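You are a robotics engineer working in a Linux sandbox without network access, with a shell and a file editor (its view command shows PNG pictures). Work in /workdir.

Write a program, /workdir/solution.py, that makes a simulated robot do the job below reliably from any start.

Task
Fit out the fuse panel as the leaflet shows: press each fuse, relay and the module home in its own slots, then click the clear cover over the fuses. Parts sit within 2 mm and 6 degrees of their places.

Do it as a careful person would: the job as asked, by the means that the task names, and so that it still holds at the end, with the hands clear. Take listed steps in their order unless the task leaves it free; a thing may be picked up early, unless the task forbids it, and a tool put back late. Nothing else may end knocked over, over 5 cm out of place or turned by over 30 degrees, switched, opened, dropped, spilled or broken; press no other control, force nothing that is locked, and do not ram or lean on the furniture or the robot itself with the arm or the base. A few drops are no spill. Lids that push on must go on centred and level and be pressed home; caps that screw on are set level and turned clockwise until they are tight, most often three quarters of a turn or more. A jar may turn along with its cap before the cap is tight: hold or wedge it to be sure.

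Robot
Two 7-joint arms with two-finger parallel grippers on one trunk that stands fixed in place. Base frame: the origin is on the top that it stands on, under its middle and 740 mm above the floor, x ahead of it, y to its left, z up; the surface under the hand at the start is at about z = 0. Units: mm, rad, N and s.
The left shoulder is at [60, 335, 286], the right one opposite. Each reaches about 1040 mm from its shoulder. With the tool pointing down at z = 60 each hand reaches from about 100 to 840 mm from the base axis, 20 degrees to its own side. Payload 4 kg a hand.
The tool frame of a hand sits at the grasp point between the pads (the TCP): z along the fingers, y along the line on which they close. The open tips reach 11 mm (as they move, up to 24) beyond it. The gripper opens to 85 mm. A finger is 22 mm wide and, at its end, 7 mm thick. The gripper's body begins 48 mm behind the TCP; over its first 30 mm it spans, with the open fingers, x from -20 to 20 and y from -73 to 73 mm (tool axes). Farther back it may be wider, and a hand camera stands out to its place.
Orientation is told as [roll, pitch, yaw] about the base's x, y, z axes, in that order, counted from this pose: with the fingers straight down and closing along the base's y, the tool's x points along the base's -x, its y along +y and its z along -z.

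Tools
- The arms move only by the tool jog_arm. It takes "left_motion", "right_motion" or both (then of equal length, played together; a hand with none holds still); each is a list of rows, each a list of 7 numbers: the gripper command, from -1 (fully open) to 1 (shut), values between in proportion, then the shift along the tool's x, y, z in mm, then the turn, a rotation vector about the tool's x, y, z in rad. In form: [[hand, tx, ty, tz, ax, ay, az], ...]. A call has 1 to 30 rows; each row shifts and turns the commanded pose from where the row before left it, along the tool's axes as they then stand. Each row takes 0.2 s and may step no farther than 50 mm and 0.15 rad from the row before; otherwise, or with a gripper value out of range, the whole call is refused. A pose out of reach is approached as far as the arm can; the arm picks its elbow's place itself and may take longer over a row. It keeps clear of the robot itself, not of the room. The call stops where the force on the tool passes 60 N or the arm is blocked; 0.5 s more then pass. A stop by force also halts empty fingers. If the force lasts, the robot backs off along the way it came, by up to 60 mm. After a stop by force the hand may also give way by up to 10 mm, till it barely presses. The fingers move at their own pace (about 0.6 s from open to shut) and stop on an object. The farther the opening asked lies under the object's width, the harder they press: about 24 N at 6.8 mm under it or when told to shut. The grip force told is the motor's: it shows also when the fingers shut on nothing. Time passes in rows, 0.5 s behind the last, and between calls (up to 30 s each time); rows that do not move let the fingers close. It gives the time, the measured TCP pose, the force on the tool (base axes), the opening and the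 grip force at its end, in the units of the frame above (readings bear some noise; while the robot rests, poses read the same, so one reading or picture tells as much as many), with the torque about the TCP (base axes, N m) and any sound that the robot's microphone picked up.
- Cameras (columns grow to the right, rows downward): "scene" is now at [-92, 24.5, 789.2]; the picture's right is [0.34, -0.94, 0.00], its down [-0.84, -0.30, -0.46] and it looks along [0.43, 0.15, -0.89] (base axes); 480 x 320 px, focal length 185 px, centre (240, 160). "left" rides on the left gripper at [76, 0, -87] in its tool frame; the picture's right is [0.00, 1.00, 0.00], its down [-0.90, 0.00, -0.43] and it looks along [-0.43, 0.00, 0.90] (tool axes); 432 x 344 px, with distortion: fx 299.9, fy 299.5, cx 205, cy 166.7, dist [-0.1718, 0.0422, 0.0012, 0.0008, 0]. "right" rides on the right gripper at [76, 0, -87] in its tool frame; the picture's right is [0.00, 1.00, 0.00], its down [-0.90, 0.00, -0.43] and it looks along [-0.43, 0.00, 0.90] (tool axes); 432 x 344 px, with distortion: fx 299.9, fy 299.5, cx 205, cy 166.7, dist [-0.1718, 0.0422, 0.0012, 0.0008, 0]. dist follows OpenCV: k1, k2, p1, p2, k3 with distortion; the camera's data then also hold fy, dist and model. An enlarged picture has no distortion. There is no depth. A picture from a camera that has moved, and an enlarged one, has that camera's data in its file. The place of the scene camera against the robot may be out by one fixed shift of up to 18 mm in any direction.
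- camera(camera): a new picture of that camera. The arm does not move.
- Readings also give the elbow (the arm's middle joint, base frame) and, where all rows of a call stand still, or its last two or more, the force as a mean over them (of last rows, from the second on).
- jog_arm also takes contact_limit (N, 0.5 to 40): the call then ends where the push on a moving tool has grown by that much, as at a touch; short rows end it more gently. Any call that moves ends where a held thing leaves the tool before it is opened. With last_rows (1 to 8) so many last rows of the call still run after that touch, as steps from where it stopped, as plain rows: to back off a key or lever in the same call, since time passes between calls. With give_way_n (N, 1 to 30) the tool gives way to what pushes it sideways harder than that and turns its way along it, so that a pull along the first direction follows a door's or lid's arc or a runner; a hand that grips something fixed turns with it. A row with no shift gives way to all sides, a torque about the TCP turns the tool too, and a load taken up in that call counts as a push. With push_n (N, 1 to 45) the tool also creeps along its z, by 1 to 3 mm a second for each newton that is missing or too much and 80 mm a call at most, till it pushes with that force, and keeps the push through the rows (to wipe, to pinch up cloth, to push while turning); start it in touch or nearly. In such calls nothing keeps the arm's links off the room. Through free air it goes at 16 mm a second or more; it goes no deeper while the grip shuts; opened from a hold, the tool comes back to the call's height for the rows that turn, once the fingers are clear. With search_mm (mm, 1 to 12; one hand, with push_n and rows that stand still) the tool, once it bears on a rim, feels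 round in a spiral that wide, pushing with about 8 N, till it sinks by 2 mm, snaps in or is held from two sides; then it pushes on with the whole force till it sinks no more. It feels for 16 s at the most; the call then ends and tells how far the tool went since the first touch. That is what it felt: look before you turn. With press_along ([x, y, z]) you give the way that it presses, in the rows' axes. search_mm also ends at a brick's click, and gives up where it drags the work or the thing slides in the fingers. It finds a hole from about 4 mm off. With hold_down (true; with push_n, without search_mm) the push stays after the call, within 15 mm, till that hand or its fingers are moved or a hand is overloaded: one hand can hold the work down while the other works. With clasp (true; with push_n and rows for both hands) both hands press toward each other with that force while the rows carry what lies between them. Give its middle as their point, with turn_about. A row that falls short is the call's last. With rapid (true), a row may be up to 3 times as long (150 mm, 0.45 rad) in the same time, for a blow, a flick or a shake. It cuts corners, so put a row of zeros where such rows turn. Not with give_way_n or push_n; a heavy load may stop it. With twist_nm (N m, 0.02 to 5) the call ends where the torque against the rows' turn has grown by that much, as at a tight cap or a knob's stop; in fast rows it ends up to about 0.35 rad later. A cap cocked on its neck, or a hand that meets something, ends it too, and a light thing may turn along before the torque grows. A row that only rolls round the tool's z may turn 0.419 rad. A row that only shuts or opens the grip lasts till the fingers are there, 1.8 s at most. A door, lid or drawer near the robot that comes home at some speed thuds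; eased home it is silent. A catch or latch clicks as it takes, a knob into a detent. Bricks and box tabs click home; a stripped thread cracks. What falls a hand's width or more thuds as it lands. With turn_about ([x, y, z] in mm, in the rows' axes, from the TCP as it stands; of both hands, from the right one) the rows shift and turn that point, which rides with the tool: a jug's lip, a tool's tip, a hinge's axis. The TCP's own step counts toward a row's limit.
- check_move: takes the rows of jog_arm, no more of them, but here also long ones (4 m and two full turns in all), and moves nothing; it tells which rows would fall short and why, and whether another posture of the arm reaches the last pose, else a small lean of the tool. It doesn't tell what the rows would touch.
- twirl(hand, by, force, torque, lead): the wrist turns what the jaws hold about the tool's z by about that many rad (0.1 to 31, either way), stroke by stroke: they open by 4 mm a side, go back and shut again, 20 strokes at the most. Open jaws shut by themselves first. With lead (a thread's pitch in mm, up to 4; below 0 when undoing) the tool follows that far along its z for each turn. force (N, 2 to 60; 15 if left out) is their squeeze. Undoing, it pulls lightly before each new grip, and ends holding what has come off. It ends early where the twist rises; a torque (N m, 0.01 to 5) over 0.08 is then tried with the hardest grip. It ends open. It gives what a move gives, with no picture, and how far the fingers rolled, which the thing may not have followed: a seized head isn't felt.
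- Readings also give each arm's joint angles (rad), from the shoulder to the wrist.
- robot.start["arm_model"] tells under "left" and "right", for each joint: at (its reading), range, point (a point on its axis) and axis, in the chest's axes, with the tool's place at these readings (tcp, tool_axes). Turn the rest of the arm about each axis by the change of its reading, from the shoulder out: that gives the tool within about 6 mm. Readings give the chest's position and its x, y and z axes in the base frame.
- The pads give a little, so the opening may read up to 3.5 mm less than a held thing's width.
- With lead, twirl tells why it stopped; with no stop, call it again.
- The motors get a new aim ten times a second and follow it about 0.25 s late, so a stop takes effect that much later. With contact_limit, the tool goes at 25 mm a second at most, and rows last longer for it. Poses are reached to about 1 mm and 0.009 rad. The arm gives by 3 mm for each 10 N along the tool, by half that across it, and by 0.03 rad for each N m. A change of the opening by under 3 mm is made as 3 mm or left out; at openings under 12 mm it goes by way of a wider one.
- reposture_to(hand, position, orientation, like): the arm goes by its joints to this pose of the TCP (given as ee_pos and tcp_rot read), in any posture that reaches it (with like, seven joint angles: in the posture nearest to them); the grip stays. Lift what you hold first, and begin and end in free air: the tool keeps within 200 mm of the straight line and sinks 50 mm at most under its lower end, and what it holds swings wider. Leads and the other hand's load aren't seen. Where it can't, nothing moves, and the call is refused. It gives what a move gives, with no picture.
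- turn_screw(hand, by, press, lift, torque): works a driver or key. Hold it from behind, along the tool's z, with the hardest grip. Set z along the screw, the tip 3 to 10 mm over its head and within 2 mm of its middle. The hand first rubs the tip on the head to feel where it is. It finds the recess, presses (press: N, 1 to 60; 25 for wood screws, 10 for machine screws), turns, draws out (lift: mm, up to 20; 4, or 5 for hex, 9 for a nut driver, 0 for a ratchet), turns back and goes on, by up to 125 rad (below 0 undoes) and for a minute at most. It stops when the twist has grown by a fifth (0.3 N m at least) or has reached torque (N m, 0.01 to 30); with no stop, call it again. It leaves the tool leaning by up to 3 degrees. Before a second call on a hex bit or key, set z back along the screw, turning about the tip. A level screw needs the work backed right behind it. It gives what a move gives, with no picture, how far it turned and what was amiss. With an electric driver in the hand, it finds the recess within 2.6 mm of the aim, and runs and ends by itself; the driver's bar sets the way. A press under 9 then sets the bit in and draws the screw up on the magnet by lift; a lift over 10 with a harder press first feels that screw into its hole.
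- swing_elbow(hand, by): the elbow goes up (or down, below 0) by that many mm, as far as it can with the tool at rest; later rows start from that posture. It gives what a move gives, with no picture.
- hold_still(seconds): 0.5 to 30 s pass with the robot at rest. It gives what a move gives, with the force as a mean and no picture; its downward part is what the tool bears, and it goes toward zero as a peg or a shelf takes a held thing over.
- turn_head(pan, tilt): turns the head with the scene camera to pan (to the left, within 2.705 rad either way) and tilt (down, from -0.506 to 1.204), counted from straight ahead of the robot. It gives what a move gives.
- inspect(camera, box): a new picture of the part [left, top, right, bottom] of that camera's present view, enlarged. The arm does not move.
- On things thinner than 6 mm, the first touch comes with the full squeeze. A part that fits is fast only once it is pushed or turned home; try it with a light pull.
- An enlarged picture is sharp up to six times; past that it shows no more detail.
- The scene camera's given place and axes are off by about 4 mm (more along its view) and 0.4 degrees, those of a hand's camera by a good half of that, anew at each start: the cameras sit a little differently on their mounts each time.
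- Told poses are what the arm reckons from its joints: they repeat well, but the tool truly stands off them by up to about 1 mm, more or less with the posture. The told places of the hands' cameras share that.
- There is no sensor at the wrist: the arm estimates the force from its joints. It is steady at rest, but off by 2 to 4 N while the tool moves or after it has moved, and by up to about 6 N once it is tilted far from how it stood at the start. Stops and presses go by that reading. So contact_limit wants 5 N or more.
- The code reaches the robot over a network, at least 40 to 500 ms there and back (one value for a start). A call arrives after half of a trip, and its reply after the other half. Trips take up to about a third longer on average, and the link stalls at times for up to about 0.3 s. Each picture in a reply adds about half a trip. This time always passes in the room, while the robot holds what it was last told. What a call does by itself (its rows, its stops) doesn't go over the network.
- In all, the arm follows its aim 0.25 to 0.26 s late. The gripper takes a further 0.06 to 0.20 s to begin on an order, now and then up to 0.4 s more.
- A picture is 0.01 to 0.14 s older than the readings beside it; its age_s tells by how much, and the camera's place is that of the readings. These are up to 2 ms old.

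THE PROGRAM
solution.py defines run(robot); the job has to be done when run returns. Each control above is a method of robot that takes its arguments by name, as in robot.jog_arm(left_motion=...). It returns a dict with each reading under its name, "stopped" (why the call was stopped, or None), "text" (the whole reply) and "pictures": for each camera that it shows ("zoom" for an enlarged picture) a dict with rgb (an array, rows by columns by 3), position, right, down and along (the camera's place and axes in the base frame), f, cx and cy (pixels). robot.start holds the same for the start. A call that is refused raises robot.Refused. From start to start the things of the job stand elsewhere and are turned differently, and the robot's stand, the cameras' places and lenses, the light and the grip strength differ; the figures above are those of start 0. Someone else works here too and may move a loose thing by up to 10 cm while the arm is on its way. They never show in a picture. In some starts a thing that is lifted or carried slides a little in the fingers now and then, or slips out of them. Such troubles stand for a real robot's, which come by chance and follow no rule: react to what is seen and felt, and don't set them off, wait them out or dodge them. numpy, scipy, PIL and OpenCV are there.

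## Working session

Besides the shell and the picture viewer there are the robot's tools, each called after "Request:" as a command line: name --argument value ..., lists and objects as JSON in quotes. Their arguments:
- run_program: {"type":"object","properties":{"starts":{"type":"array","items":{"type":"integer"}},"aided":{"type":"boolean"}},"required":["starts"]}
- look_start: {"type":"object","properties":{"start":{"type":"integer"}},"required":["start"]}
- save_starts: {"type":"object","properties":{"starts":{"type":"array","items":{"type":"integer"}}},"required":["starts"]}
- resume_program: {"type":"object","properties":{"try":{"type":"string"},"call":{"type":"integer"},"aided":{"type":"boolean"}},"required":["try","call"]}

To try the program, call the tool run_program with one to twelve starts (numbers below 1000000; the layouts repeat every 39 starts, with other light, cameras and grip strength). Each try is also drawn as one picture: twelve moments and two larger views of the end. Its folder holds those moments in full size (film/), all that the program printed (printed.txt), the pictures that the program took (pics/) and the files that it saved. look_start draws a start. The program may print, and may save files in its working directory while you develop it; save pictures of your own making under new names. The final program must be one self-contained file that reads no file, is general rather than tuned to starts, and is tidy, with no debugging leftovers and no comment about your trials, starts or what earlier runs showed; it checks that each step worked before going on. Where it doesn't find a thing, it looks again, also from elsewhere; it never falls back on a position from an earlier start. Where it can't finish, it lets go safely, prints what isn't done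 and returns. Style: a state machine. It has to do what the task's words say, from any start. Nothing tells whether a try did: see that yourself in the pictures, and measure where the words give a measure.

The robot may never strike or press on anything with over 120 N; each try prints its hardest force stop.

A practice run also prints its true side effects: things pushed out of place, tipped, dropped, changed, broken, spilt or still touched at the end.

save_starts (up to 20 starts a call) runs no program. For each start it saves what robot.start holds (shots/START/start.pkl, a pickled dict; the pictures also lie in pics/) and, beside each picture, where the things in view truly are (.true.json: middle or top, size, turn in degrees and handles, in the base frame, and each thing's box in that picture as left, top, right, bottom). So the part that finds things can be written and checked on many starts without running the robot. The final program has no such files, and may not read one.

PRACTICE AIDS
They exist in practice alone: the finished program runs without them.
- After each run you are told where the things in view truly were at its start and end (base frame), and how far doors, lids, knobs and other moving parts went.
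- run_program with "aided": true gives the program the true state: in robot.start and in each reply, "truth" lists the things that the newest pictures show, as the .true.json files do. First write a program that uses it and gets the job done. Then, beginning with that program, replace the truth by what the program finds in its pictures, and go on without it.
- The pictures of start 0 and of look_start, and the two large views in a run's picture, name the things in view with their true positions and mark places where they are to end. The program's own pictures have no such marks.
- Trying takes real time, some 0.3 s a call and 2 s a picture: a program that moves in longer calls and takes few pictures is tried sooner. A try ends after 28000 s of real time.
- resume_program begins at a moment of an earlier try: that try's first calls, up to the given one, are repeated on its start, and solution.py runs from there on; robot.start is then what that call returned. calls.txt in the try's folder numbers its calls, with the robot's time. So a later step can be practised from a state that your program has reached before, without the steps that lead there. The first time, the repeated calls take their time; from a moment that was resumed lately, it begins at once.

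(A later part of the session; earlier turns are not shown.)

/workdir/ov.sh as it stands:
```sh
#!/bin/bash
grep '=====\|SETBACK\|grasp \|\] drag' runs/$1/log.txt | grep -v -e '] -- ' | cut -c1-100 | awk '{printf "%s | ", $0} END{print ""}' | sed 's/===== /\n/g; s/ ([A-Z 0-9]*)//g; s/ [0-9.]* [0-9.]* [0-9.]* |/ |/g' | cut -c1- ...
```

Request:
run_program --starts '[129,130,131,132,133,134,135,136,137,138,140,142]' --aided true

```text
start 129: the program ran to its end; ended at 1333 s after 956 calls; force stops 0; side effects: none; picture: runs/046_start129/film.png
truly, at the start (base frame, mm): red fuse middle [360.0, 403.0, 2.0], turned -168.0 degrees; orange fuse middle [307.0, 234.0, 2.0], turned 170.0 degrees; blue fuse middle [291.0, 73.0, 6.0], turned 100.0 degrees; purple fuse middle [324.0, 288.0, 2.0], turned 171.0 degrees; black relay middle [360.0, 103.0, 14.0], turned 163.0 degrees; blue relay middle [65.0, -102.0, 14.0], turned -110.0 degrees; black relay middle [129.0, -108.0, 14.0], turned 1.0 degrees; flasher relay middle [314.0, 195.0, 15.0], turned -25.0 degrees; ignition module middle [396.0, 179.0, 12.0], turned 132.0 degrees; fuse panel leaflet middle [545.0, 110.0, 133.0], turned -89.0 degrees; ignition holder middle [327.0, -2.0, 7.0], turned -90.0 degrees; relay holder middle [214.0, -12.0, 7.0], turned -90.0 degrees; red banded input gear middle [262.0, -202.0, 10.0], turned -90.0 degrees; input shaft middle [392.0, -275.0, 59.0], turned -90.0 degrees; fuse holder middle [218.0, 383.0, 7.0], turned -90.0 degrees; yellow banded input gear middle [307.0, -267.0, 10.0], turned -90.0 degrees
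truly, at the end (base frame, mm): red fuse middle [210.0, 260.0, 32.0], turned 90.0 degrees; orange fuse middle [210.0, 233.0, 32.0], turned 90.0 degrees; blue fuse middle [184.0, 233.0, 32.0], turned 90.0 degrees; black relay middle [257.0, 260.0, 30.0], turned -90.0 degrees; blue relay middle [257.0, 214.0, 30.0], turned -90.0 degrees; black relay middle [257.0, 168.0, 30.0], turned -90.0 degrees; flasher relay middle [257.0, 118.0, 34.0], turned -90.0 degrees; ignition module middle [199.0, 132.0, 39.0], turned -90.0 degrees; fuse cover middle [195.0, 233.0, 40.0], turned 90.0 degrees; white banded output gear middle [322.0, -667.0, 10.0], turned -90.0 degrees; blue banded output gear middle [217.0, -657.0, 10.0], turned -90.0 degrees; bearing plate middle [412.0, -686.0, 6.0], turned -90.0 degrees; large knurled nut middle [382.0, -417.0, 8.0], turned 180.0 degrees; output shaft middle [392.0, -329.0, 59.0], turned -90.0 degrees; gearbox leaflet middle [581.0, -492.0, 133.0], turned -90.0 degrees; fuse holder middle [218.0, 383.0, 7.0], turned -90.0 degrees
The fuse panel is fitted out.

start 130: the program ran to its end; ended at 2717 s after 2437 calls; force stops 1, the hardest at 62 N; side effects: none; picture: runs/046_start130/film.png
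truly, at the start (base frame, mm): red fuse middle [301.0, 628.0, 2.0], turned -21.0 degrees; orange fuse middle [363.0, 455.0, 2.0], turned 128.0 degrees; yellow fuse middle [436.0, 463.0, 2.0], turned -156.0 degrees; blue fuse middle [436.0, 519.0, 2.0], turned -136.0 degrees; black relay middle [171.0, 125.0, 14.0], turned -162.0 degrees; blue relay middle [430.0, 245.0, 14.0], turned 174.0 degrees; black relay middle [345.0, 24.0, 14.0], turned -152.0 degrees; flasher relay middle [366.0, 219.0, 15.0], turned -57.0 degrees; ignition module middle [44.0, 174.0, 12.0], turned 111.0 degrees; fuse cover middle [442.0, 393.0, 18.0], turned -91.0 degrees; fuse panel leaflet middle [607.0, 420.0, 133.0], turned -96.0 degrees; ignition holder middle [377.0, 148.0, 7.0], turned -90.0 degrees; input shaft middle [442.0, -125.0, 59.0], turned -90.0 degrees; red banded input gear middle [312.0, -52.0, 10.0], turned -90.0 degrees; relay holder middle [264.0, 138.0, 7.0], turned -90.0 degrees; fuse holder middle [268.0, 533.0, 7.0], turned -90.0 degrees
truly, at the end (base frame, mm): red fuse middle [260.0, 410.0, 32.0], turned 90.0 degrees; orange fuse middle [260.0, 383.0, 32.0], turned 90.0 degrees; yellow fuse middle [234.0, 410.0, 32.0], turned 90.0 degrees; blue fuse middle [234.0, 383.0, 32.0], turned 90.0 degrees; black relay middle [307.0, 318.0, 30.0], turned -91.0 degrees; blue relay middle [307.0, 364.0, 30.0], turned -90.0 degrees; black relay middle [307.0, 410.0, 30.0], turned -90.0 degrees; flasher relay middle [307.0, 268.0, 34.0], turned -90.0 degrees; ignition module middle [249.0, 282.0, 39.0], turned -90.0 degrees; fuse cover middle [245.0, 383.0, 41.0], turned -90.0 degrees; fuse holder middle [268.0, 533.0, 7.0], turned -90.0 degrees; yellow banded output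 gear middle [272.0, -612.0, 10.0], turned -90.0 degrees; blue banded output gear middle [267.0, -507.0, 10.0], turned -90.0 degrees; white banded output gear middle [372.0, -517.0, 10.0], turned -90.0 degrees; bearing plate middle [462.0, -536.0, 6.0], turned -90.0 degrees; fuse panel leaflet middle [607.0, 420.0, 133.0], turned -96.0 degrees
Not done: fuse cover

start 131: the program ran to its end; ended at 1189 s after 802 calls; force stops 0; side effects: none; picture: runs/046_start131/film.png
truly, at the start (base frame, mm): red fuse middle [395.0, 453.0, 2.0], turned 115.0 degrees; orange fuse middle [466.0, 290.0, 2.0], turned 121.0 degrees; green fuse middle [485.0, 224.0, 2.0], turned -10.0 degrees; blue fuse middle [246.0, 92.0, 18.0], turned 90.0 degrees; black relay middle [174.0, -184.0, 14.0], turned -169.0 degrees; blue relay middle [430.0, 33.0, 14.0], turned 37.0 degrees; black relay middle [381.0, 157.0, 14.0], turned 143.0 degrees; flasher relay middle [372.0, 65.0, 15.0], turned -176.0 degrees; ignition module middle [461.0, 149.0, 12.0], turned 99.0 degrees; fuse cover middle [390.0, 266.0, 18.0], turned 45.0 degrees; ignition holder middle [377.0, -52.0, 7.0], turned -90.0 degrees; relay holder middle [264.0, -62.0, 7.0], turned -90.0 degrees; fuse panel leaflet middle [623.0, 168.0, 133.0], turned -94.0 degrees; fuse holder middle [268.0, 333.0, 7.0], turned -90.0 degrees; red banded input gear middle [312.0, -252.0, 10.0], turned -90.0 degrees; input shaft middle [442.0, -325.0, 59.0], turned -90.0 degrees
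truly, at the end (base frame, mm): red fuse middle [260.0, 210.0, 32.0], turned 90.0 degrees; orange fuse middle [260.0, 183.0, 32.0], turned 90.0 degrees; green fuse middle [260.0, 156.0, 32.0], turned 90.0 degrees; blue fuse middle [234.0, 183.0, 32.0], turned 90.0 degrees; black relay middle [307.0, 118.0, 30.0], turned -90.0 degrees; blue relay middle [307.0, 164.0, 30.0], turned -90.0 degrees; black relay middle [307.0, 210.0, 30.0], turned -91.0 degrees; flasher relay middle [307.0, 68.0, 34.0], turned -90.0 degrees; ignition module middle [249.0, 82.0, 39.0], turned -90.0 degrees; fuse cover middle [245.0, 183.0, 40.0], turned -90.0 degrees; output shaft middle [442.0, -379.0, 59.0], turned -90.0 degrees; blue banded output gear middle [267.0, -707.0, 10.0], turned -90.0 degrees; large knurled nut middle [432.0, -467.0, 8.0], turned 180.0 degrees; white banded output gear middle [372.0, -717.0, 10.0], turned -90.0 degrees; ball bearing middle [347.0, -397.0, 5.0], turned -90.0 degrees; ball bearing middle [272.0, -397.0, 5.0], turned -90.0 degrees
The fuse panel is fitted out.

start 132: the program ran to its end; ended at 1708 s after 1356 calls; force stops 0; side effects: none; picture: runs/046_start132/film.png
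truly, at the start (base frame, mm): purple fuse middle [362.0, 392.0, 2.0], turned 87.0 degrees; black relay middle [368.0, -141.0, 14.0], turned 24.0 degrees; blue relay middle [473.0, 0.0, 14.0], turned 162.0 degrees; black relay middle [79.0, -75.0, 14.0], turned -92.0 degrees; flasher relay middle [474.0, -80.0, 15.0], turned -39.0 degrees; ignition module middle [456.0, 122.0, 12.0], turned -114.0 degrees; fuse cover middle [424.0, 257.0, 18.0], turned 178.0 degrees; ignition holder middle [377.0, -52.0, 7.0], turned -90.0 degrees; fuse holder middle [268.0, 333.0, 7.0], turned -90.0 degrees; relay holder middle [264.0, -62.0, 7.0], turned -90.0 degrees; fuse panel leaflet middle [634.0, 195.0, 133.0], turned -89.0 degrees; red banded input gear middle [312.0, -252.0, 10.0], turned -90.0 degrees; input shaft middle [442.0, -325.0, 59.0], turned -90.0 degrees; yellow banded input gear middle [357.0, -317.0, 10.0], turned -90.0 degrees
truly, at the end (base frame, mm): purple fuse middle [234.0, 156.0, 32.0], turned 90.0 degrees; black relay middle [307.0, 118.0, 30.0], turned -90.0 degrees; blue relay middle [307.0, 164.0, 30.0], turned -90.0 degrees; black relay middle [307.0, 210.0, 30.0], turned -91.0 degrees; flasher relay middle [307.0, 68.0, 34.0], turned -91.0 degrees; ignition module middle [249.0, 82.0, 39.0], turned -90.0 degrees; fuse cover middle [437.0, 255.0, 18.0], turned 175.0 degrees; output shaft middle [442.0, -379.0, 59.0], turned -90.0 degrees; blue banded output gear middle [267.0, -707.0, 10.0], turned -90.0 degrees; large knurled nut middle [432.0, -467.0, 8.0], turned 180.0 degrees; white banded output gear middle [372.0, -717.0, 10.0], turned -90.0 degrees; ball bearing middle [347.0, -397.0, 5.0], turned -90.0 degrees; ball bearing middle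 [272.0, -397.0, 5.0], turned -90.0 degrees; input shaft middle [442.0, -325.0, 59.0], turned -90.0 degrees; gearbox leaflet middle [630.0, -542.0, 133.0], turned -90.0 degrees; bearing plate middle [462.0, -736.0, 6.0], turned -90.0 degrees
Not done: yellow fuse (FAN 20), fuse cover

start 133: the program ran to its end; ended at 1495 s after 865 calls; force stops 0; side effects: none; picture: runs/046_start133/film.png
truly, at the start (base frame, mm): red fuse middle [302.0, 130.0, 8.0], turned 16.0 degrees; orange fuse middle [498.0, 261.0, 2.0], turned -117.0 degrees; blue fuse middle [381.0, 304.0, 2.0], turned -137.0 degrees; purple fuse middle [363.0, 423.0, 2.0], turned -26.0 degrees; black relay middle [466.0, 174.0, 14.0], turned -88.0 degrees; blue relay middle [455.0, 106.0, 14.0], turned 74.0 degrees; black relay middle [95.0, 102.0, 14.0], turned 77.0 degrees; flasher relay middle [470.0, 319.0, 15.0], turned -54.0 degrees; ignition module middle [387.0, 250.0, 12.0], turned -175.0 degrees; ignition holder middle [377.0, 48.0, 7.0], turned -90.0 degrees; relay holder middle [264.0, 38.0, 7.0], turned -90.0 degrees; fuse panel leaflet middle [622.0, 195.0, 133.0], turned -92.0 degrees; red banded input gear middle [312.0, -152.0, 10.0], turned -90.0 degrees; fuse holder middle [268.0, 433.0, 7.0], turned -90.0 degrees; input shaft middle [442.0, -225.0, 59.0], turned -90.0 degrees; yellow banded input gear middle [357.0, -217.0, 10.0], turned -90.0 degrees
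truly, at the end (base frame, mm): orange fuse middle [260.0, 283.0, 32.0], turned 90.0 degrees; green fuse middle [260.0, 256.0, 32.0], turned 90.0 degrees; blue fuse middle [234.0, 283.0, 32.0], turned 90.0 degrees; purple fuse middle [234.0, 256.0, 32.0], turned 90.0 degrees; black relay middle [307.0, 218.0, 30.0], turned -90.0 degrees; blue relay middle [307.0, 264.0, 30.0], turned -90.0 degrees; black relay middle [307.0, 310.0, 30.0], turned -90.0 degrees; flasher relay middle [307.0, 168.0, 34.0], turned -90.0 degrees; ignition module middle [249.0, 182.0, 39.0], turned -90.0 degrees; fuse cover middle [245.0, 283.0, 40.0], turned 90.0 degrees; blue banded output gear middle [267.0, -607.0, 10.0], turned -90.0 degrees; white banded output gear middle [372.0, -617.0, 10.0], turned -90.0 degrees; fuse holder middle [268.0, 433.0, 7.0], turned -90.0 degrees; yellow banded output gear middle [272.0, -712.0, 10.0], turned -90.0 degrees; bearing plate middle [462.0, -636.0, 6.0], turned -90.0 degrees; large knurled nut middle [432.0, -367.0, 8.0], turned 180.0 degrees
The fuse panel is fitted out.

start 134: the program ran to its end; ended at 1249 s after 829 calls; force stops 0; side effects: none; picture: runs/046_start134/film.png
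truly, at the start (base frame, mm): orange fuse middle [401.0, 104.0, 2.0], turned 59.0 degrees; green fuse middle [249.0, 454.0, 2.0], turned 165.0 degrees; yellow fuse middle [418.0, 382.0, 2.0], turned 75.0 degrees; blue fuse middle [290.0, 481.0, 2.0], turned 38.0 degrees; black relay middle [383.0, 33.0, 14.0], turned -154.0 degrees; blue relay middle [364.0, -179.0, 14.0], turned -120.0 degrees; black relay middle [188.0, 62.0, 15.0], turned -169.0 degrees; flasher relay middle [496.0, 114.0, 15.0], turned -19.0 degrees; ignition module middle [476.0, -25.0, 12.0], turned 83.0 degrees; fuse cover middle [453.0, 204.0, 18.0], turned -92.0 degrees; ignition holder middle [377.0, -52.0, 7.0], turned -90.0 degrees; relay holder middle [264.0, -62.0, 7.0], turned -90.0 degrees; fuse holder middle [268.0, 333.0, 7.0], turned -90.0 degrees; fuse panel leaflet middle [630.0, 186.0, 133.0], turned -89.0 degrees; red banded input gear middle [312.0, -252.0, 10.0], turned -90.0 degrees; input shaft middle [442.0, -325.0, 59.0], turned -90.0 degrees
truly, at the end (base frame, mm): red fuse middle [260.0, 210.0, 32.0], turned -90.0 degrees; orange fuse middle [260.0, 183.0, 32.0], turned 90.0 degrees; green fuse middle [260.0, 156.0, 32.0], turned 90.0 degrees; yellow fuse middle [234.0, 210.0, 32.0], turned 90.0 degrees; blue fuse middle [234.0, 183.0, 32.0], turned 90.0 degrees; black relay middle [307.0, 210.0, 30.0], turned -90.0 degrees; blue relay middle [307.0, 164.0, 30.0], turned -90.0 degrees; black relay middle [307.0, 118.0, 30.0], turned -90.0 degrees; flasher relay middle [307.0, 68.0, 34.0], turned -90.0 degrees; ignition module middle [249.0, 82.0, 39.0], turned -90.0 degrees; fuse cover middle [245.0, 183.0, 40.0], turned 90.0 degrees; output shaft middle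 [442.0, -379.0, 59.0], turned -90.0 degrees; blue banded output gear middle [267.0, -707.0, 10.0], turned -90.0 degrees; large knurled nut middle [432.0, -467.0, 8.0], turned 180.0 degrees; white banded output gear middle [372.0, -717.0, 10.0], turned -90.0 degrees; ball bearing middle [347.0, -397.0, 5.0], turned -90.0 degrees
The fuse panel is fitted out.

start 135: the program ran to its end; ended at 1033 s after 794 calls; force stops 0; side effects: none; picture: runs/046_start135/film.png
truly, at the start (base frame, mm): green fuse middle [382.0, 461.0, 2.0], turned 134.0 degrees; yellow fuse middle [461.0, 42.0, 2.0], turned -141.0 degrees; purple fuse middle [426.0, 196.0, 2.0], turned -116.0 degrees; black relay middle [378.0, 151.0, 14.0], turned 41.0 degrees; blue relay middle [440.0, 109.0, 14.0], turned 75.0 degrees; black relay middle [243.0, -194.0, 14.0], turned -159.0 degrees; flasher relay middle [89.0, -20.0, 15.0], turned -17.0 degrees; ignition module middle [393.0, -173.0, 12.0], turned -66.0 degrees; fuse cover middle [444.0, 384.0, 18.0], turned 166.0 degrees; ignition holder middle [377.0, -52.0, 7.0], turned -90.0 degrees; relay holder middle [264.0, -62.0, 7.0], turned -90.0 degrees; fuse panel leaflet middle [604.0, 85.0, 133.0], turned -97.0 degrees; red banded input gear middle [312.0, -252.0, 10.0], turned -90.0 degrees; fuse holder middle [268.0, 333.0, 7.0], turned -90.0 degrees; input shaft middle [442.0, -325.0, 59.0], turned -90.0 degrees; yellow banded input gear middle [357.0, -317.0, 10.0], turned -90.0 degrees
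truly, at the end (base frame, mm): red fuse middle [260.0, 210.0, 32.0], turned 90.0 degrees; orange fuse middle [260.0, 183.0, 32.0], turned 90.0 degrees; green fuse middle [260.0, 156.0, 32.0], turned 90.0 degrees; yellow fuse middle [234.0, 210.0, 32.0], turned 90.0 degrees; blue fuse middle [234.0, 183.0, 32.0], turned 90.0 degrees; purple fuse middle [234.0, 156.0, 32.0], turned 90.0 degrees; black relay middle [307.0, 118.0, 30.0], turned -90.0 degrees; blue relay middle [307.0, 164.0, 30.0], turned -90.0 degrees; black relay middle [307.0, 210.0, 30.0], turned -90.0 degrees; flasher relay middle [307.0, 68.0, 34.0], turned -90.0 degrees; ignition module middle [249.0, 82.0, 39.0], turned -90.0 degrees; fuse cover middle [245.0, 183.0, 40.0], turned 90.0 degrees; output shaft middle [442.0, -379.0, 59.0], turned -90.0 degrees; blue banded output gear middle [267.0, -707.0, 10.0], turned -90.0 degrees; large knurled nut middle [432.0, -467.0, 8.0], turned -180.0 degrees; white banded output gear middle [372.0, -717.0, 10.0], turned -90.0 degrees
The fuse panel is fitted out.

start 136: the program ran to its end; ended at 1081 s after 767 calls; force stops 0; side effects: none; picture: runs/046_start136/film.png
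truly, at the start (base frame, mm): orange fuse middle [387.0, 252.0, 2.0], turned 45.0 degrees; green fuse middle [374.0, 150.0, 2.0], turned -173.0 degrees; blue fuse middle [455.0, 57.0, 2.0], turned -4.0 degrees; purple fuse middle [222.0, 21.0, 6.0], turned -175.0 degrees; black relay middle [401.0, 96.0, 14.0], turned -167.0 degrees; blue relay middle [109.0, 52.0, 14.0], turned 64.0 degrees; black relay middle [427.0, 155.0, 14.0], turned 22.0 degrees; flasher relay middle [453.0, -22.0, 15.0], turned 114.0 degrees; ignition module middle [418.0, -153.0, 12.0], turned 47.0 degrees; fuse cover middle [447.0, 342.0, 18.0], turned 81.0 degrees; ignition holder middle [377.0, -52.0, 7.0], turned -90.0 degrees; fuse panel leaflet middle [597.0, 148.0, 133.0], turned -90.0 degrees; relay holder middle [264.0, -62.0, 7.0], turned -90.0 degrees; red scrap tray middle [265.0, 855.0, 13.0], turned -90.0 degrees; red banded input gear middle [312.0, -252.0, 10.0], turned -90.0 degrees; fuse holder middle [268.0, 333.0, 7.0], turned -90.0 degrees
truly, at the end (base frame, mm): red fuse middle [260.0, 210.0, 32.0], turned -90.0 degrees; orange fuse middle [260.0, 183.0, 32.0], turned 90.0 degrees; black relay middle [307.0, 118.0, 30.0], turned -90.0 degrees; blue relay middle [307.0, 164.0, 30.0], turned -90.0 degrees; black relay middle [307.0, 210.0, 30.0], turned -90.0 degrees; flasher relay middle [307.0, 68.0, 34.0], turned -90.0 degrees; ignition module middle [249.0, 82.0, 39.0], turned -90.0 degrees; fuse cover middle [245.0, 183.0, 40.0], turned 90.0 degrees; output shaft middle [442.0, -379.0, 59.0], turned -90.0 degrees; blue banded output gear middle [267.0, -707.0, 10.0], turned -90.0 degrees; large knurled nut middle [432.0, -467.0, 8.0], turned 180.0 degrees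; white banded output gear middle [372.0, -717.0, 10.0], turned -90.0 degrees; ball bearing middle [347.0, -397.0, 5.0], turned -90.0 degrees; ball bearing middle [272.0, -397.0, 5.0], turned -90.0 degrees; input shaft middle [442.0, -325.0, 59.0], turned -90.0 degrees; gearbox leaflet middle [630.0, -542.0, 133.0], turned -90.0 degrees
The fuse panel is fitted out.

start 137: the program ran to its end; ended at 1552 s after 1126 calls; force stops 0; side effects: none; picture: runs/046_start137/film.png
truly, at the start (base frame, mm): red fuse middle [363.0, 463.0, 2.0], turned -100.0 degrees; green fuse middle [271.0, 250.0, 6.0], turned -80.0 degrees; blue fuse middle [363.0, 95.0, 2.0], turned 122.0 degrees; purple fuse middle [320.0, 424.0, 2.0], turned 80.0 degrees; black relay middle [246.0, -166.0, 14.0], turned 8.0 degrees; blue relay middle [333.0, -195.0, 14.0], turned 2.0 degrees; black relay middle [406.0, 25.0, 14.0], turned 156.0 degrees; flasher relay middle [445.0, 154.0, 15.0], turned -108.0 degrees; ignition module middle [444.0, -39.0, 12.0], turned -93.0 degrees; fuse cover middle [424.0, 258.0, 18.0], turned -89.0 degrees; fuse panel leaflet middle [593.0, 170.0, 133.0], turned -89.0 degrees; ignition holder middle [377.0, -52.0, 7.0], turned -90.0 degrees; relay holder middle [264.0, -62.0, 7.0], turned -90.0 degrees; red scrap tray middle [265.0, 855.0, 13.0], turned -90.0 degrees; fuse holder middle [268.0, 333.0, 7.0], turned -90.0 degrees
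truly, at the end (base frame, mm): red fuse middle [260.0, 210.0, 32.0], turned 90.0 degrees; orange fuse middle [260.0, 183.0, 32.0], turned 90.0 degrees; purple fuse middle [234.0, 156.0, 32.0], turned 90.0 degrees; black relay middle [307.0, 118.0, 30.0], turned -90.0 degrees; blue relay middle [307.0, 164.0, 30.0], turned -90.0 degrees; black relay middle [307.0, 210.0, 30.0], turned -90.0 degrees; flasher relay middle [307.0, 68.0, 34.0], turned -90.0 degrees; ignition module middle [249.0, 82.0, 39.0], turned -90.0 degrees; fuse cover middle [245.0, 183.0, 40.0], turned 90.0 degrees; output shaft middle [442.0, -379.0, 59.0], turned -90.0 degrees; blue banded output gear middle [267.0, -707.0, 10.0], turned -90.0 degrees; large knurled nut middle [432.0, -467.0, 8.0], turned 180.0 degrees; white banded output gear middle [372.0, -717.0, 10.0], turned -90.0 degrees; ball bearing middle [347.0, -397.0, 5.0], turned -90.0 degrees; ball bearing middle [272.0, -397.0, 5.0], turned -90.0 degrees; input shaft middle [442.0, -325.0, 59.0], turned -90.0 degrees
The fuse panel is fitted out.

start 138: the program ran to its end; ended at 1188 s after 864 calls; force stops 0; side effects: none; picture: runs/046_start138/film.png
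truly, at the start (base frame, mm): orange fuse middle [308.0, -222.0, 2.0], turned 169.0 degrees; green fuse middle [244.0, 105.0, 2.0], turned 53.0 degrees; yellow fuse middle [358.0, -251.0, 2.0], turned -19.0 degrees; black relay middle [389.0, -157.0, 14.0], turned -30.0 degrees; blue relay middle [415.0, -250.0, 14.0], turned -72.0 degrees; black relay middle [193.0, -552.0, 14.0], turned 5.0 degrees; flasher relay middle [415.0, -335.0, 15.0], turned -179.0 degrees; fuse cover middle [356.0, 75.0, 18.0], turned 129.0 degrees; input shaft middle [392.0, -675.0, 59.0], turned -90.0 degrees; output shaft middle [392.0, -729.0, 59.0], turned -90.0 degrees; ignition holder middle [327.0, -402.0, 7.0], turned -90.0 degrees; red banded input gear middle [262.0, -602.0, 10.0], turned -90.0 degrees; yellow banded input gear middle [307.0, -667.0, 10.0], turned -90.0 degrees; relay holder middle [214.0, -412.0, 7.0], turned -90.0 degrees; shaft block middle [392.0, -702.0, 12.0], turned -90.0 degrees; fuse panel leaflet middle [565.0, -242.0, 133.0], turned -89.0 degrees
truly, at the end (base frame, mm): red fuse middle [210.0, -140.0, 32.0], turned 90.0 degrees; orange fuse middle [210.0, -167.0, 32.0], turned 90.0 degrees; green fuse middle [210.0, -194.0, 32.0], turned 90.0 degrees; yellow fuse middle [184.0, -140.0, 32.0], turned 90.0 degrees; blue fuse middle [184.0, -167.0, 32.0], turned 90.0 degrees; black relay middle [257.0, -140.0, 30.0], turned -89.0 degrees; blue relay middle [257.0, -186.0, 30.0], turned -90.0 degrees; black relay middle [257.0, -232.0, 30.0], turned -90.0 degrees; flasher relay middle [257.0, -282.0, 34.0], turned -90.0 degrees; ignition module middle [199.0, -268.0, 39.0], turned -90.0 degrees; fuse cover middle [195.0, -167.0, 40.0], turned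 90.0 degrees; input shaft middle [392.0, -675.0, 59.0], turned -90.0 degrees; output shaft middle [392.0, -729.0, 59.0], turned -90.0 degrees; red banded input gear middle [262.0, -602.0, 10.0], turned -90.0 degrees; yellow banded input gear middle [307.0, -667.0, 10.0], turned -90.0 degrees; red scrap tray middle [215.0, 505.0, 13.0], turned -90.0 degrees
The fuse panel is fitted out.

start 140: the program ran to its end; ended at 1023 s after 788 calls; force stops 0; side effects: none; picture: runs/046_start140/film.png
truly, at the start (base frame, mm): orange fuse middle [375.0, 405.0, 2.0], turned -147.0 degrees; yellow fuse middle [376.0, 21.0, 2.0], turned 144.0 degrees; black relay middle [341.0, -158.0, 14.0], turned -171.0 degrees; blue relay middle [86.0, 25.0, 14.0], turned -82.0 degrees; black relay middle [405.0, 89.0, 14.0], turned 92.0 degrees; flasher relay middle [396.0, 174.0, 15.0], turned 10.0 degrees; ignition module middle [464.0, 210.0, 12.0], turned -110.0 degrees; fuse cover middle [402.0, 309.0, 18.0], turned -82.0 degrees; ignition holder middle [377.0, -52.0, 7.0], turned -90.0 degrees; fuse holder middle [268.0, 333.0, 7.0], turned -90.0 degrees; relay holder middle [264.0, -62.0, 7.0], turned -90.0 degrees; fuse panel leaflet middle [625.0, 130.0, 133.0], turned -91.0 degrees; red banded input gear middle [312.0, -252.0, 10.0], turned -90.0 degrees; input shaft middle [442.0, -325.0, 59.0], turned -90.0 degrees
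truly, at the end (base frame, mm): red fuse middle [260.0, 210.0, 32.0], turned 90.0 degrees; orange fuse middle [260.0, 183.0, 32.0], turned 90.0 degrees; blue fuse middle [234.0, 183.0, 32.0], turned 90.0 degrees; black relay middle [307.0, 118.0, 30.0], turned -89.0 degrees; blue relay middle [307.0, 164.0, 30.0], turned -90.0 degrees; black relay middle [307.0, 210.0, 30.0], turned -90.0 degrees; flasher relay middle [307.0, 68.0, 34.0], turned -89.0 degrees; ignition module middle [249.0, 82.0, 39.0], turned -90.0 degrees; fuse cover middle [245.0, 183.0, 40.0], turned 90.0 degrees; output shaft middle [442.0, -379.0, 59.0], turned -90.0 degrees; blue banded output gear middle [267.0, -707.0, 10.0], turned -90.0 degrees; large knurled nut middle [432.0, -467.0, 8.0], turned -180.0 degrees; white banded output gear middle [372.0, -717.0, 10.0], turned -90.0 degrees; ball bearing middle [347.0, -397.0, 5.0], turned -90.0 degrees; ball bearing middle [272.0, -397.0, 5.0], turned -90.0 degrees; input shaft middle [442.0, -325.0, 59.0], turned -90.0 degrees
The fuse panel is fitted out.

start 142: the program ran to its end; ended at 1945 s after 1481 calls; force stops 0; side effects: none; picture: runs/046_start142/film.png
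truly, at the start (base frame, mm): red fuse middle [409.0, 216.0, 2.0], turned 85.0 degrees; yellow fuse middle [242.0, 258.0, 4.0], turned 36.0 degrees; blue fuse middle [365.0, 397.0, 2.0], turned 149.0 degrees; purple fuse middle [422.0, 165.0, 2.0], turned -123.0 degrees; black relay middle [131.0, -92.0, 14.0], turned 166.0 degrees; blue relay middle [457.0, -99.0, 14.0], turned -39.0 degrees; black relay middle [90.0, 117.0, 14.0], turned 49.0 degrees; flasher relay middle [368.0, -169.0, 15.0], turned -178.0 degrees; ignition module middle [299.0, -166.0, 12.0], turned 113.0 degrees; fuse cover middle [414.0, 67.0, 18.0], turned -125.0 degrees; fuse panel leaflet middle [607.0, 74.0, 133.0], turned -93.0 degrees; fuse holder middle [268.0, 333.0, 7.0], turned -90.0 degrees; ignition holder middle [377.0, -52.0, 7.0], turned -90.0 degrees; relay holder middle [264.0, -62.0, 7.0], turned -90.0 degrees; red banded input gear middle [312.0, -252.0, 10.0], turned -90.0 degrees; input shaft middle [442.0, -325.0, 59.0], turned -90.0 degrees
truly, at the end (base frame, mm): red fuse middle [260.0, 210.0, 32.0], turned 90.0 degrees; orange fuse middle [260.0, 183.0, 32.0], turned 90.0 degrees; yellow fuse middle [234.0, 210.0, 32.0], turned -90.0 degrees; blue fuse middle [234.0, 183.0, 32.0], turned 90.0 degrees; purple fuse middle [234.0, 156.0, 32.0], turned 90.0 degrees; black relay middle [307.0, 210.0, 30.0], turned -90.0 degrees; blue relay middle [307.0, 164.0, 30.0], turned -91.0 degrees; black relay middle [307.0, 118.0, 30.0], turned -91.0 degrees; flasher relay middle [307.0, 68.0, 34.0], turned -91.0 degrees; ignition module middle [249.0, 82.0, 39.0], turned -90.0 degrees; fuse cover middle [245.0, 183.0, 40.0], turned -90.0 degrees; output shaft middle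 [442.0, -379.0, 59.0], turned -90.0 degrees; blue banded output gear middle [267.0, -707.0, 10.0], turned -90.0 degrees; large knurled nut middle [432.0, -467.0, 8.0], turned 180.0 degrees; white banded output gear middle [372.0, -717.0, 10.0], turned -90.0 degrees; ball bearing middle [347.0, -397.0, 5.0], turned -90.0 degrees
The fuse panel is fitted out.
```

```bash
cd /workdir && ls && ./ov.sh 046_start130 | tail -60
```

```text
__pycache__
build.sh
col.py
col2.py
col3.py
col4.py
core.py
cov.py
dev.py
dev_main.py
dev_resume.py
dev_skill.py
devlog.py
e1.py
e2.py
e3.py
ed.py
fake.py
final.py
foot.py
geo.py
hues.py
lg.sh
mont.py
mounts.pkl
ov.sh
pics
runs
sb.sh
sbs.sh
sheet.py
shots
sock.py
sol_v1.py
solution.py
sp.py
sp2.py
src
st2.py
start0
stats.py
t1.py
t2.py
t3.py
t4.py
t5.py
t6.py
t7.py
tr.py
v
vis.py
[79] 
red fuse | [82] grasp left offer 1 | [127] 
orange fuse | [132] grasp left offer 1 | [178] 
green fuse | [182] grasp left offer 1 | [227] 
yellow fuse | [232] grasp left fetch 5.37 | [248] 
yellow fuse | [254] grasp left offer 1 | [299] 
blue fuse | [304] grasp left offer 1 | [349] 
purple fuse | [353] grasp left fetch 6.27 | [365] SETBACK purple fuse put_down the left hand did not get where it was sent (stopped in  | [367] 
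purple fuse | [372] grasp left offer 1 | [417] 
black relay | [418] grasp right offer 1 | [431] SETBACK black relay hand_over the part can't be made out in the fingers | [484] 
black relay | [485] grasp right offer 1 | [489] SETBACK black relay pick the part is no longer there | [491] 
black relay | [497] grasp right offer 1 | [542] 
blue relay | [545] grasp right offer 1 | [592] 
black relay | [595] grasp right fetch 5.56 | [611] 
black relay | [616] grasp right offer 1 | [661] 
ignition module | [664] grasp right offer 1 | [713] 
flasher relay | [714] grasp left fetch 5.6 | [730] 
flasher relay | [735] grasp left offer 1 | [764] SETBACK flasher relay plug the right hand did not get where it was sent (stopped in row 11 (ri | [766] 
flasher relay | [773] grasp left fetch 7.1 | [777] 
flasher relay | [778] grasp left drag 9 | [784] drag [-75.   0.   0.] | [787] 
flasher relay | [792] grasp left offer 1 | [837] 
fuse cover | [841] grasp left plug 1.2 | [883] SETBACK fuse cover press_home the push was stopped (stopped in row 1 (left hand): the force on | [885] 
fuse cover | [1323] SETBACK fuse cover seek the part is nowhere to be seen | [1325] 
fuse cover | [1517] SETBACK fuse cover approach there is no way to take the part | [1519] 
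fuse cover | [1626] SETBACK fuse cover approach there is no way to take the part | [1628] 
fuse cover | [1732] SETBACK fuse cover approach there is no way to take the part | [1734] 
fuse cover | [1993] grasp right fetch 15.07 | [2001] 
fuse cover | [2001] SETBACK fuse cover approach there is no way to take the part | [2003] 
fuse cover | [2433] SETBACK fuse cover seek the part is nowhere to be seen | 
```

```bash
cd /workdir && cat src/90_plug.py
```

```text
    # ----------------------------------------------------------------------------------------------------- plugging

    def refit_panel(self, hand):
        standing = [(thing.kind.shape, thing.pose) for thing in self.bench.things]
        view = hand.look(self.seat[:3, 3], 75 if self.kind in (MODULE, COVER) else 45,
                         [*standing, (self.kind.shape, hand.pose @ self.held)])
        level = pose(self.bench.panel[:3, 3] * (1, 1, 0)) @ turn(Z, heading_of(self.bench.panel[:3, 0]))
        fit = max((refine(PANEL, [view], shift(x, y) @ self.bench.panel, (2, 2, 0.3, 0.002, 0.002, 0.005), 2.0, level)
                   for x, y in itertools.product((0, -2, 2), repeat=2)), key=lambda fit: fit.merit)
        note("panel", fit, view, PANEL, self.bench.panel)
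        if fit.score < 0.45:
            raise Setback("the panel is not where it was")
        self.bench.panel = fit.pose

    def has_slid(self):
        """Whether the part's edges have left the places where they were when it was measured."""
        view = self.own_view()
        fit = Fit(self.kind.shape, [view], self.own_fit.pose)
        note(f"own c={fit.cross_score:.2f}/{self.own_fit.cross_score:.2f}", fit, view, self.kind.shape, self.own_fit.pose)
        return fit.cross_score < 0.55 * self.own_fit.cross_score

    def plug(self):
        """Lines the part up over its seat and pushes it in."""
        hand, kind = self.holder, self.kind
        clear = kind.reach or BLOCK_TOP - PANEL_TOP + FUSE.height
        seats = self.seatings(hand, self.held)
        if not seats:
            raise Setback("the hand does not reach the seat with the part held so")
        flip = inverse(self.seat) @ seats[0]

        def tool_at(height):
            return self.seat @ shift(z=height) @ flip @ inverse(self.held)

        self.plug_tries += 1
        self.send(hand, tool_at(clear + 25))
        for gap in (9, 2.5):
            if self.plug_tries < 3 and self.has_slid():
                hand.move(tool_at(clear + 25))
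                return self.show
            self.refit_panel(hand)
            if hand.move(tool_at(clear + gap), pace=5, contact_limit=8):
                raise Setback("something is in the way over the seat")
        grip_depth = apply(inverse(self.held), hand.shape.corners)[:, 2].min()
        if grip_depth > kind.height - 2.5 or self.held[2, 2] > -0.8 or clearance(
                hand.shape, tool_at(1), self.bench.low_obstacles(self.seat[:3, 3])) < 0:
            raise Setback("the part sits badly in the fingers")
        hand.locate()
        log("off", vec(inverse(flip) @ inverse(self.seat) @ hand.pose @ self.held), kind.height - grip_depth, hand.joints)
        hand.heard = []
        hand.press(tool_at(0), kind.stall, (17, 21, 25))
        if not hand.snapped and not self.stands_in_seat():
            hand.move(shift(z=clear + 10) @ hand.pose, pace=5)
            if self.plug_tries > 3 or not hand.is_holding:
                raise Setback("the part does not go into its slots")
            return self.show
        hand.grip(max(13, hand.opening + 5))
        hand.move(hand.pose @ shift(z=-kind.height - 6), pace=8)
        return self.press_home

    def stands_in_seat(self):
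        """Whether the held part has gone so far into its slots that it will stay there by itself."""
        hand, kind = self.holder, self.kind
        view = self.own_view().moved(inverse(self.seat) @ hand.pose, [(PANEL, pose(-np.array(self.step.seat)))])
        now = inverse(self.seat) @ hand.pose @ self.held
        heading = turn(Z, round(heading_of(now[:3, 0]) / PI) * PI)
        fits = [refine(kind.shape, [view], shift(z=height) @ heading, (0.3, 0.3, 2, 0.02, 0.02, 0.01), 1.5)
                for height in np.arange(0, 13, 2.0)]
        fit = max(fits, key=lambda fit: fit.score)
        note("stands", fit, view, kind.shape)
        return fit.score > 0.5 and fit.pose[2, 3] < (3.0 if kind is FUSE else kind.stall + 2)

    def press_home(self):
        """Presses on the part's top with shut fingers and feels whether it is all the way down."""
        hand, kind = self.holder, self.kind
        self.last_seen = self.seat[:3, 3]
        top = pointing_down(apply(self.seat, Z * (kind.height - 0.8)), heading_of(hand.pose[:3, 0]))
        top = top @ fingertip(0, np.arcsin(hand.pose[2, 0]), 50)
        hand.move(shift(z=kind.stall + 6) @ top)
        hand.grip(0)
        hand.move(shift(z=-4) @ top, pace=2, contact_limit=5)
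        height = hand.pose[2, 3] - top[2, 3]
        log("touch", height, hand.heard)
        if -2.5 < height < kind.stall + 4:
            hand.press(top, max(height, 0), (25, 32, 40))
            height = hand.pose[2, 3] - top[2, 3]
        hand.move(shift(z=30) @ top)
        log("pressed", height, hand.heard)
        if abs(height) > (2.5 if hand.snapped else 1.0):
            raise Setback("the part is not home")
        self.bench.fitted.append(self.step)
        return self.choose

    # ------------------------------------------------------------------------------------------- when things go wrong

    def recover(self):
        """Frees the hands; lays a held part down, and has a part that was lost or missed looked for anew."""
        if self.bench.panel is None or self.step is None:
            return self.survey if self.bench.panel is not None else self.prepare
        keeper = self.holder if self.holder and self.thing is None and self.holder.is_holding else None
        if self.holder and not keeper and self.thing is None and self.holder.asked_opening == 0:
            self.last_seen = self.holder.pose[:3, 3]
        for hand in self.hands:
            if hand is not keeper and not hand.is_at(hand.rest):
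                hand.grip(max(hand.asked_opening, hand.opening + 6))
                hand.move(hand.pose @ shift(z=-45), pace=10)
        if self.thing in self.bench.loose:
            self.bench.loose.remove(self.thing)
        self.thing, self.holder = None, keeper
        if keeper and self.setbacks_in_a_row < 5:
            keeper.move(shift(z=25) @ keeper.pose, pace=10)
            return self.put_down
        if keeper:
            keeper.set_down()
            self.last_seen = keeper.pose[:3, 3]
        return self.choose

    def finish(self):
        """Lets go, takes the hands away and tells what is left undone."""
        for hand in self.hands:
            try:
                if hand.is_holding:
                    hand.set_down()
                self.park(hand)
            except (Setback, self.robot.Refused) as setback:
                print(f"the {hand.name} hand could not be parked: {setback}")
        undone = [step.name for step in LEAFLET if step not in self.bench.fitted]
        print("Not done: " + ", ".join(undone) if undone else "The fuse panel is fitted out.")
        log("END", undone, self.readings["time_s"], [(t["name"], t["centre"][2]) for t in self.robot.truth.values() if "cover" in t["name"]])


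def run(robot):
    Job(robot).run()


NAMES = {FUSE: "fuse", RELAY: "relay", FLASHER: "flasher", MODULE: "module", COVER: "cover"}
```

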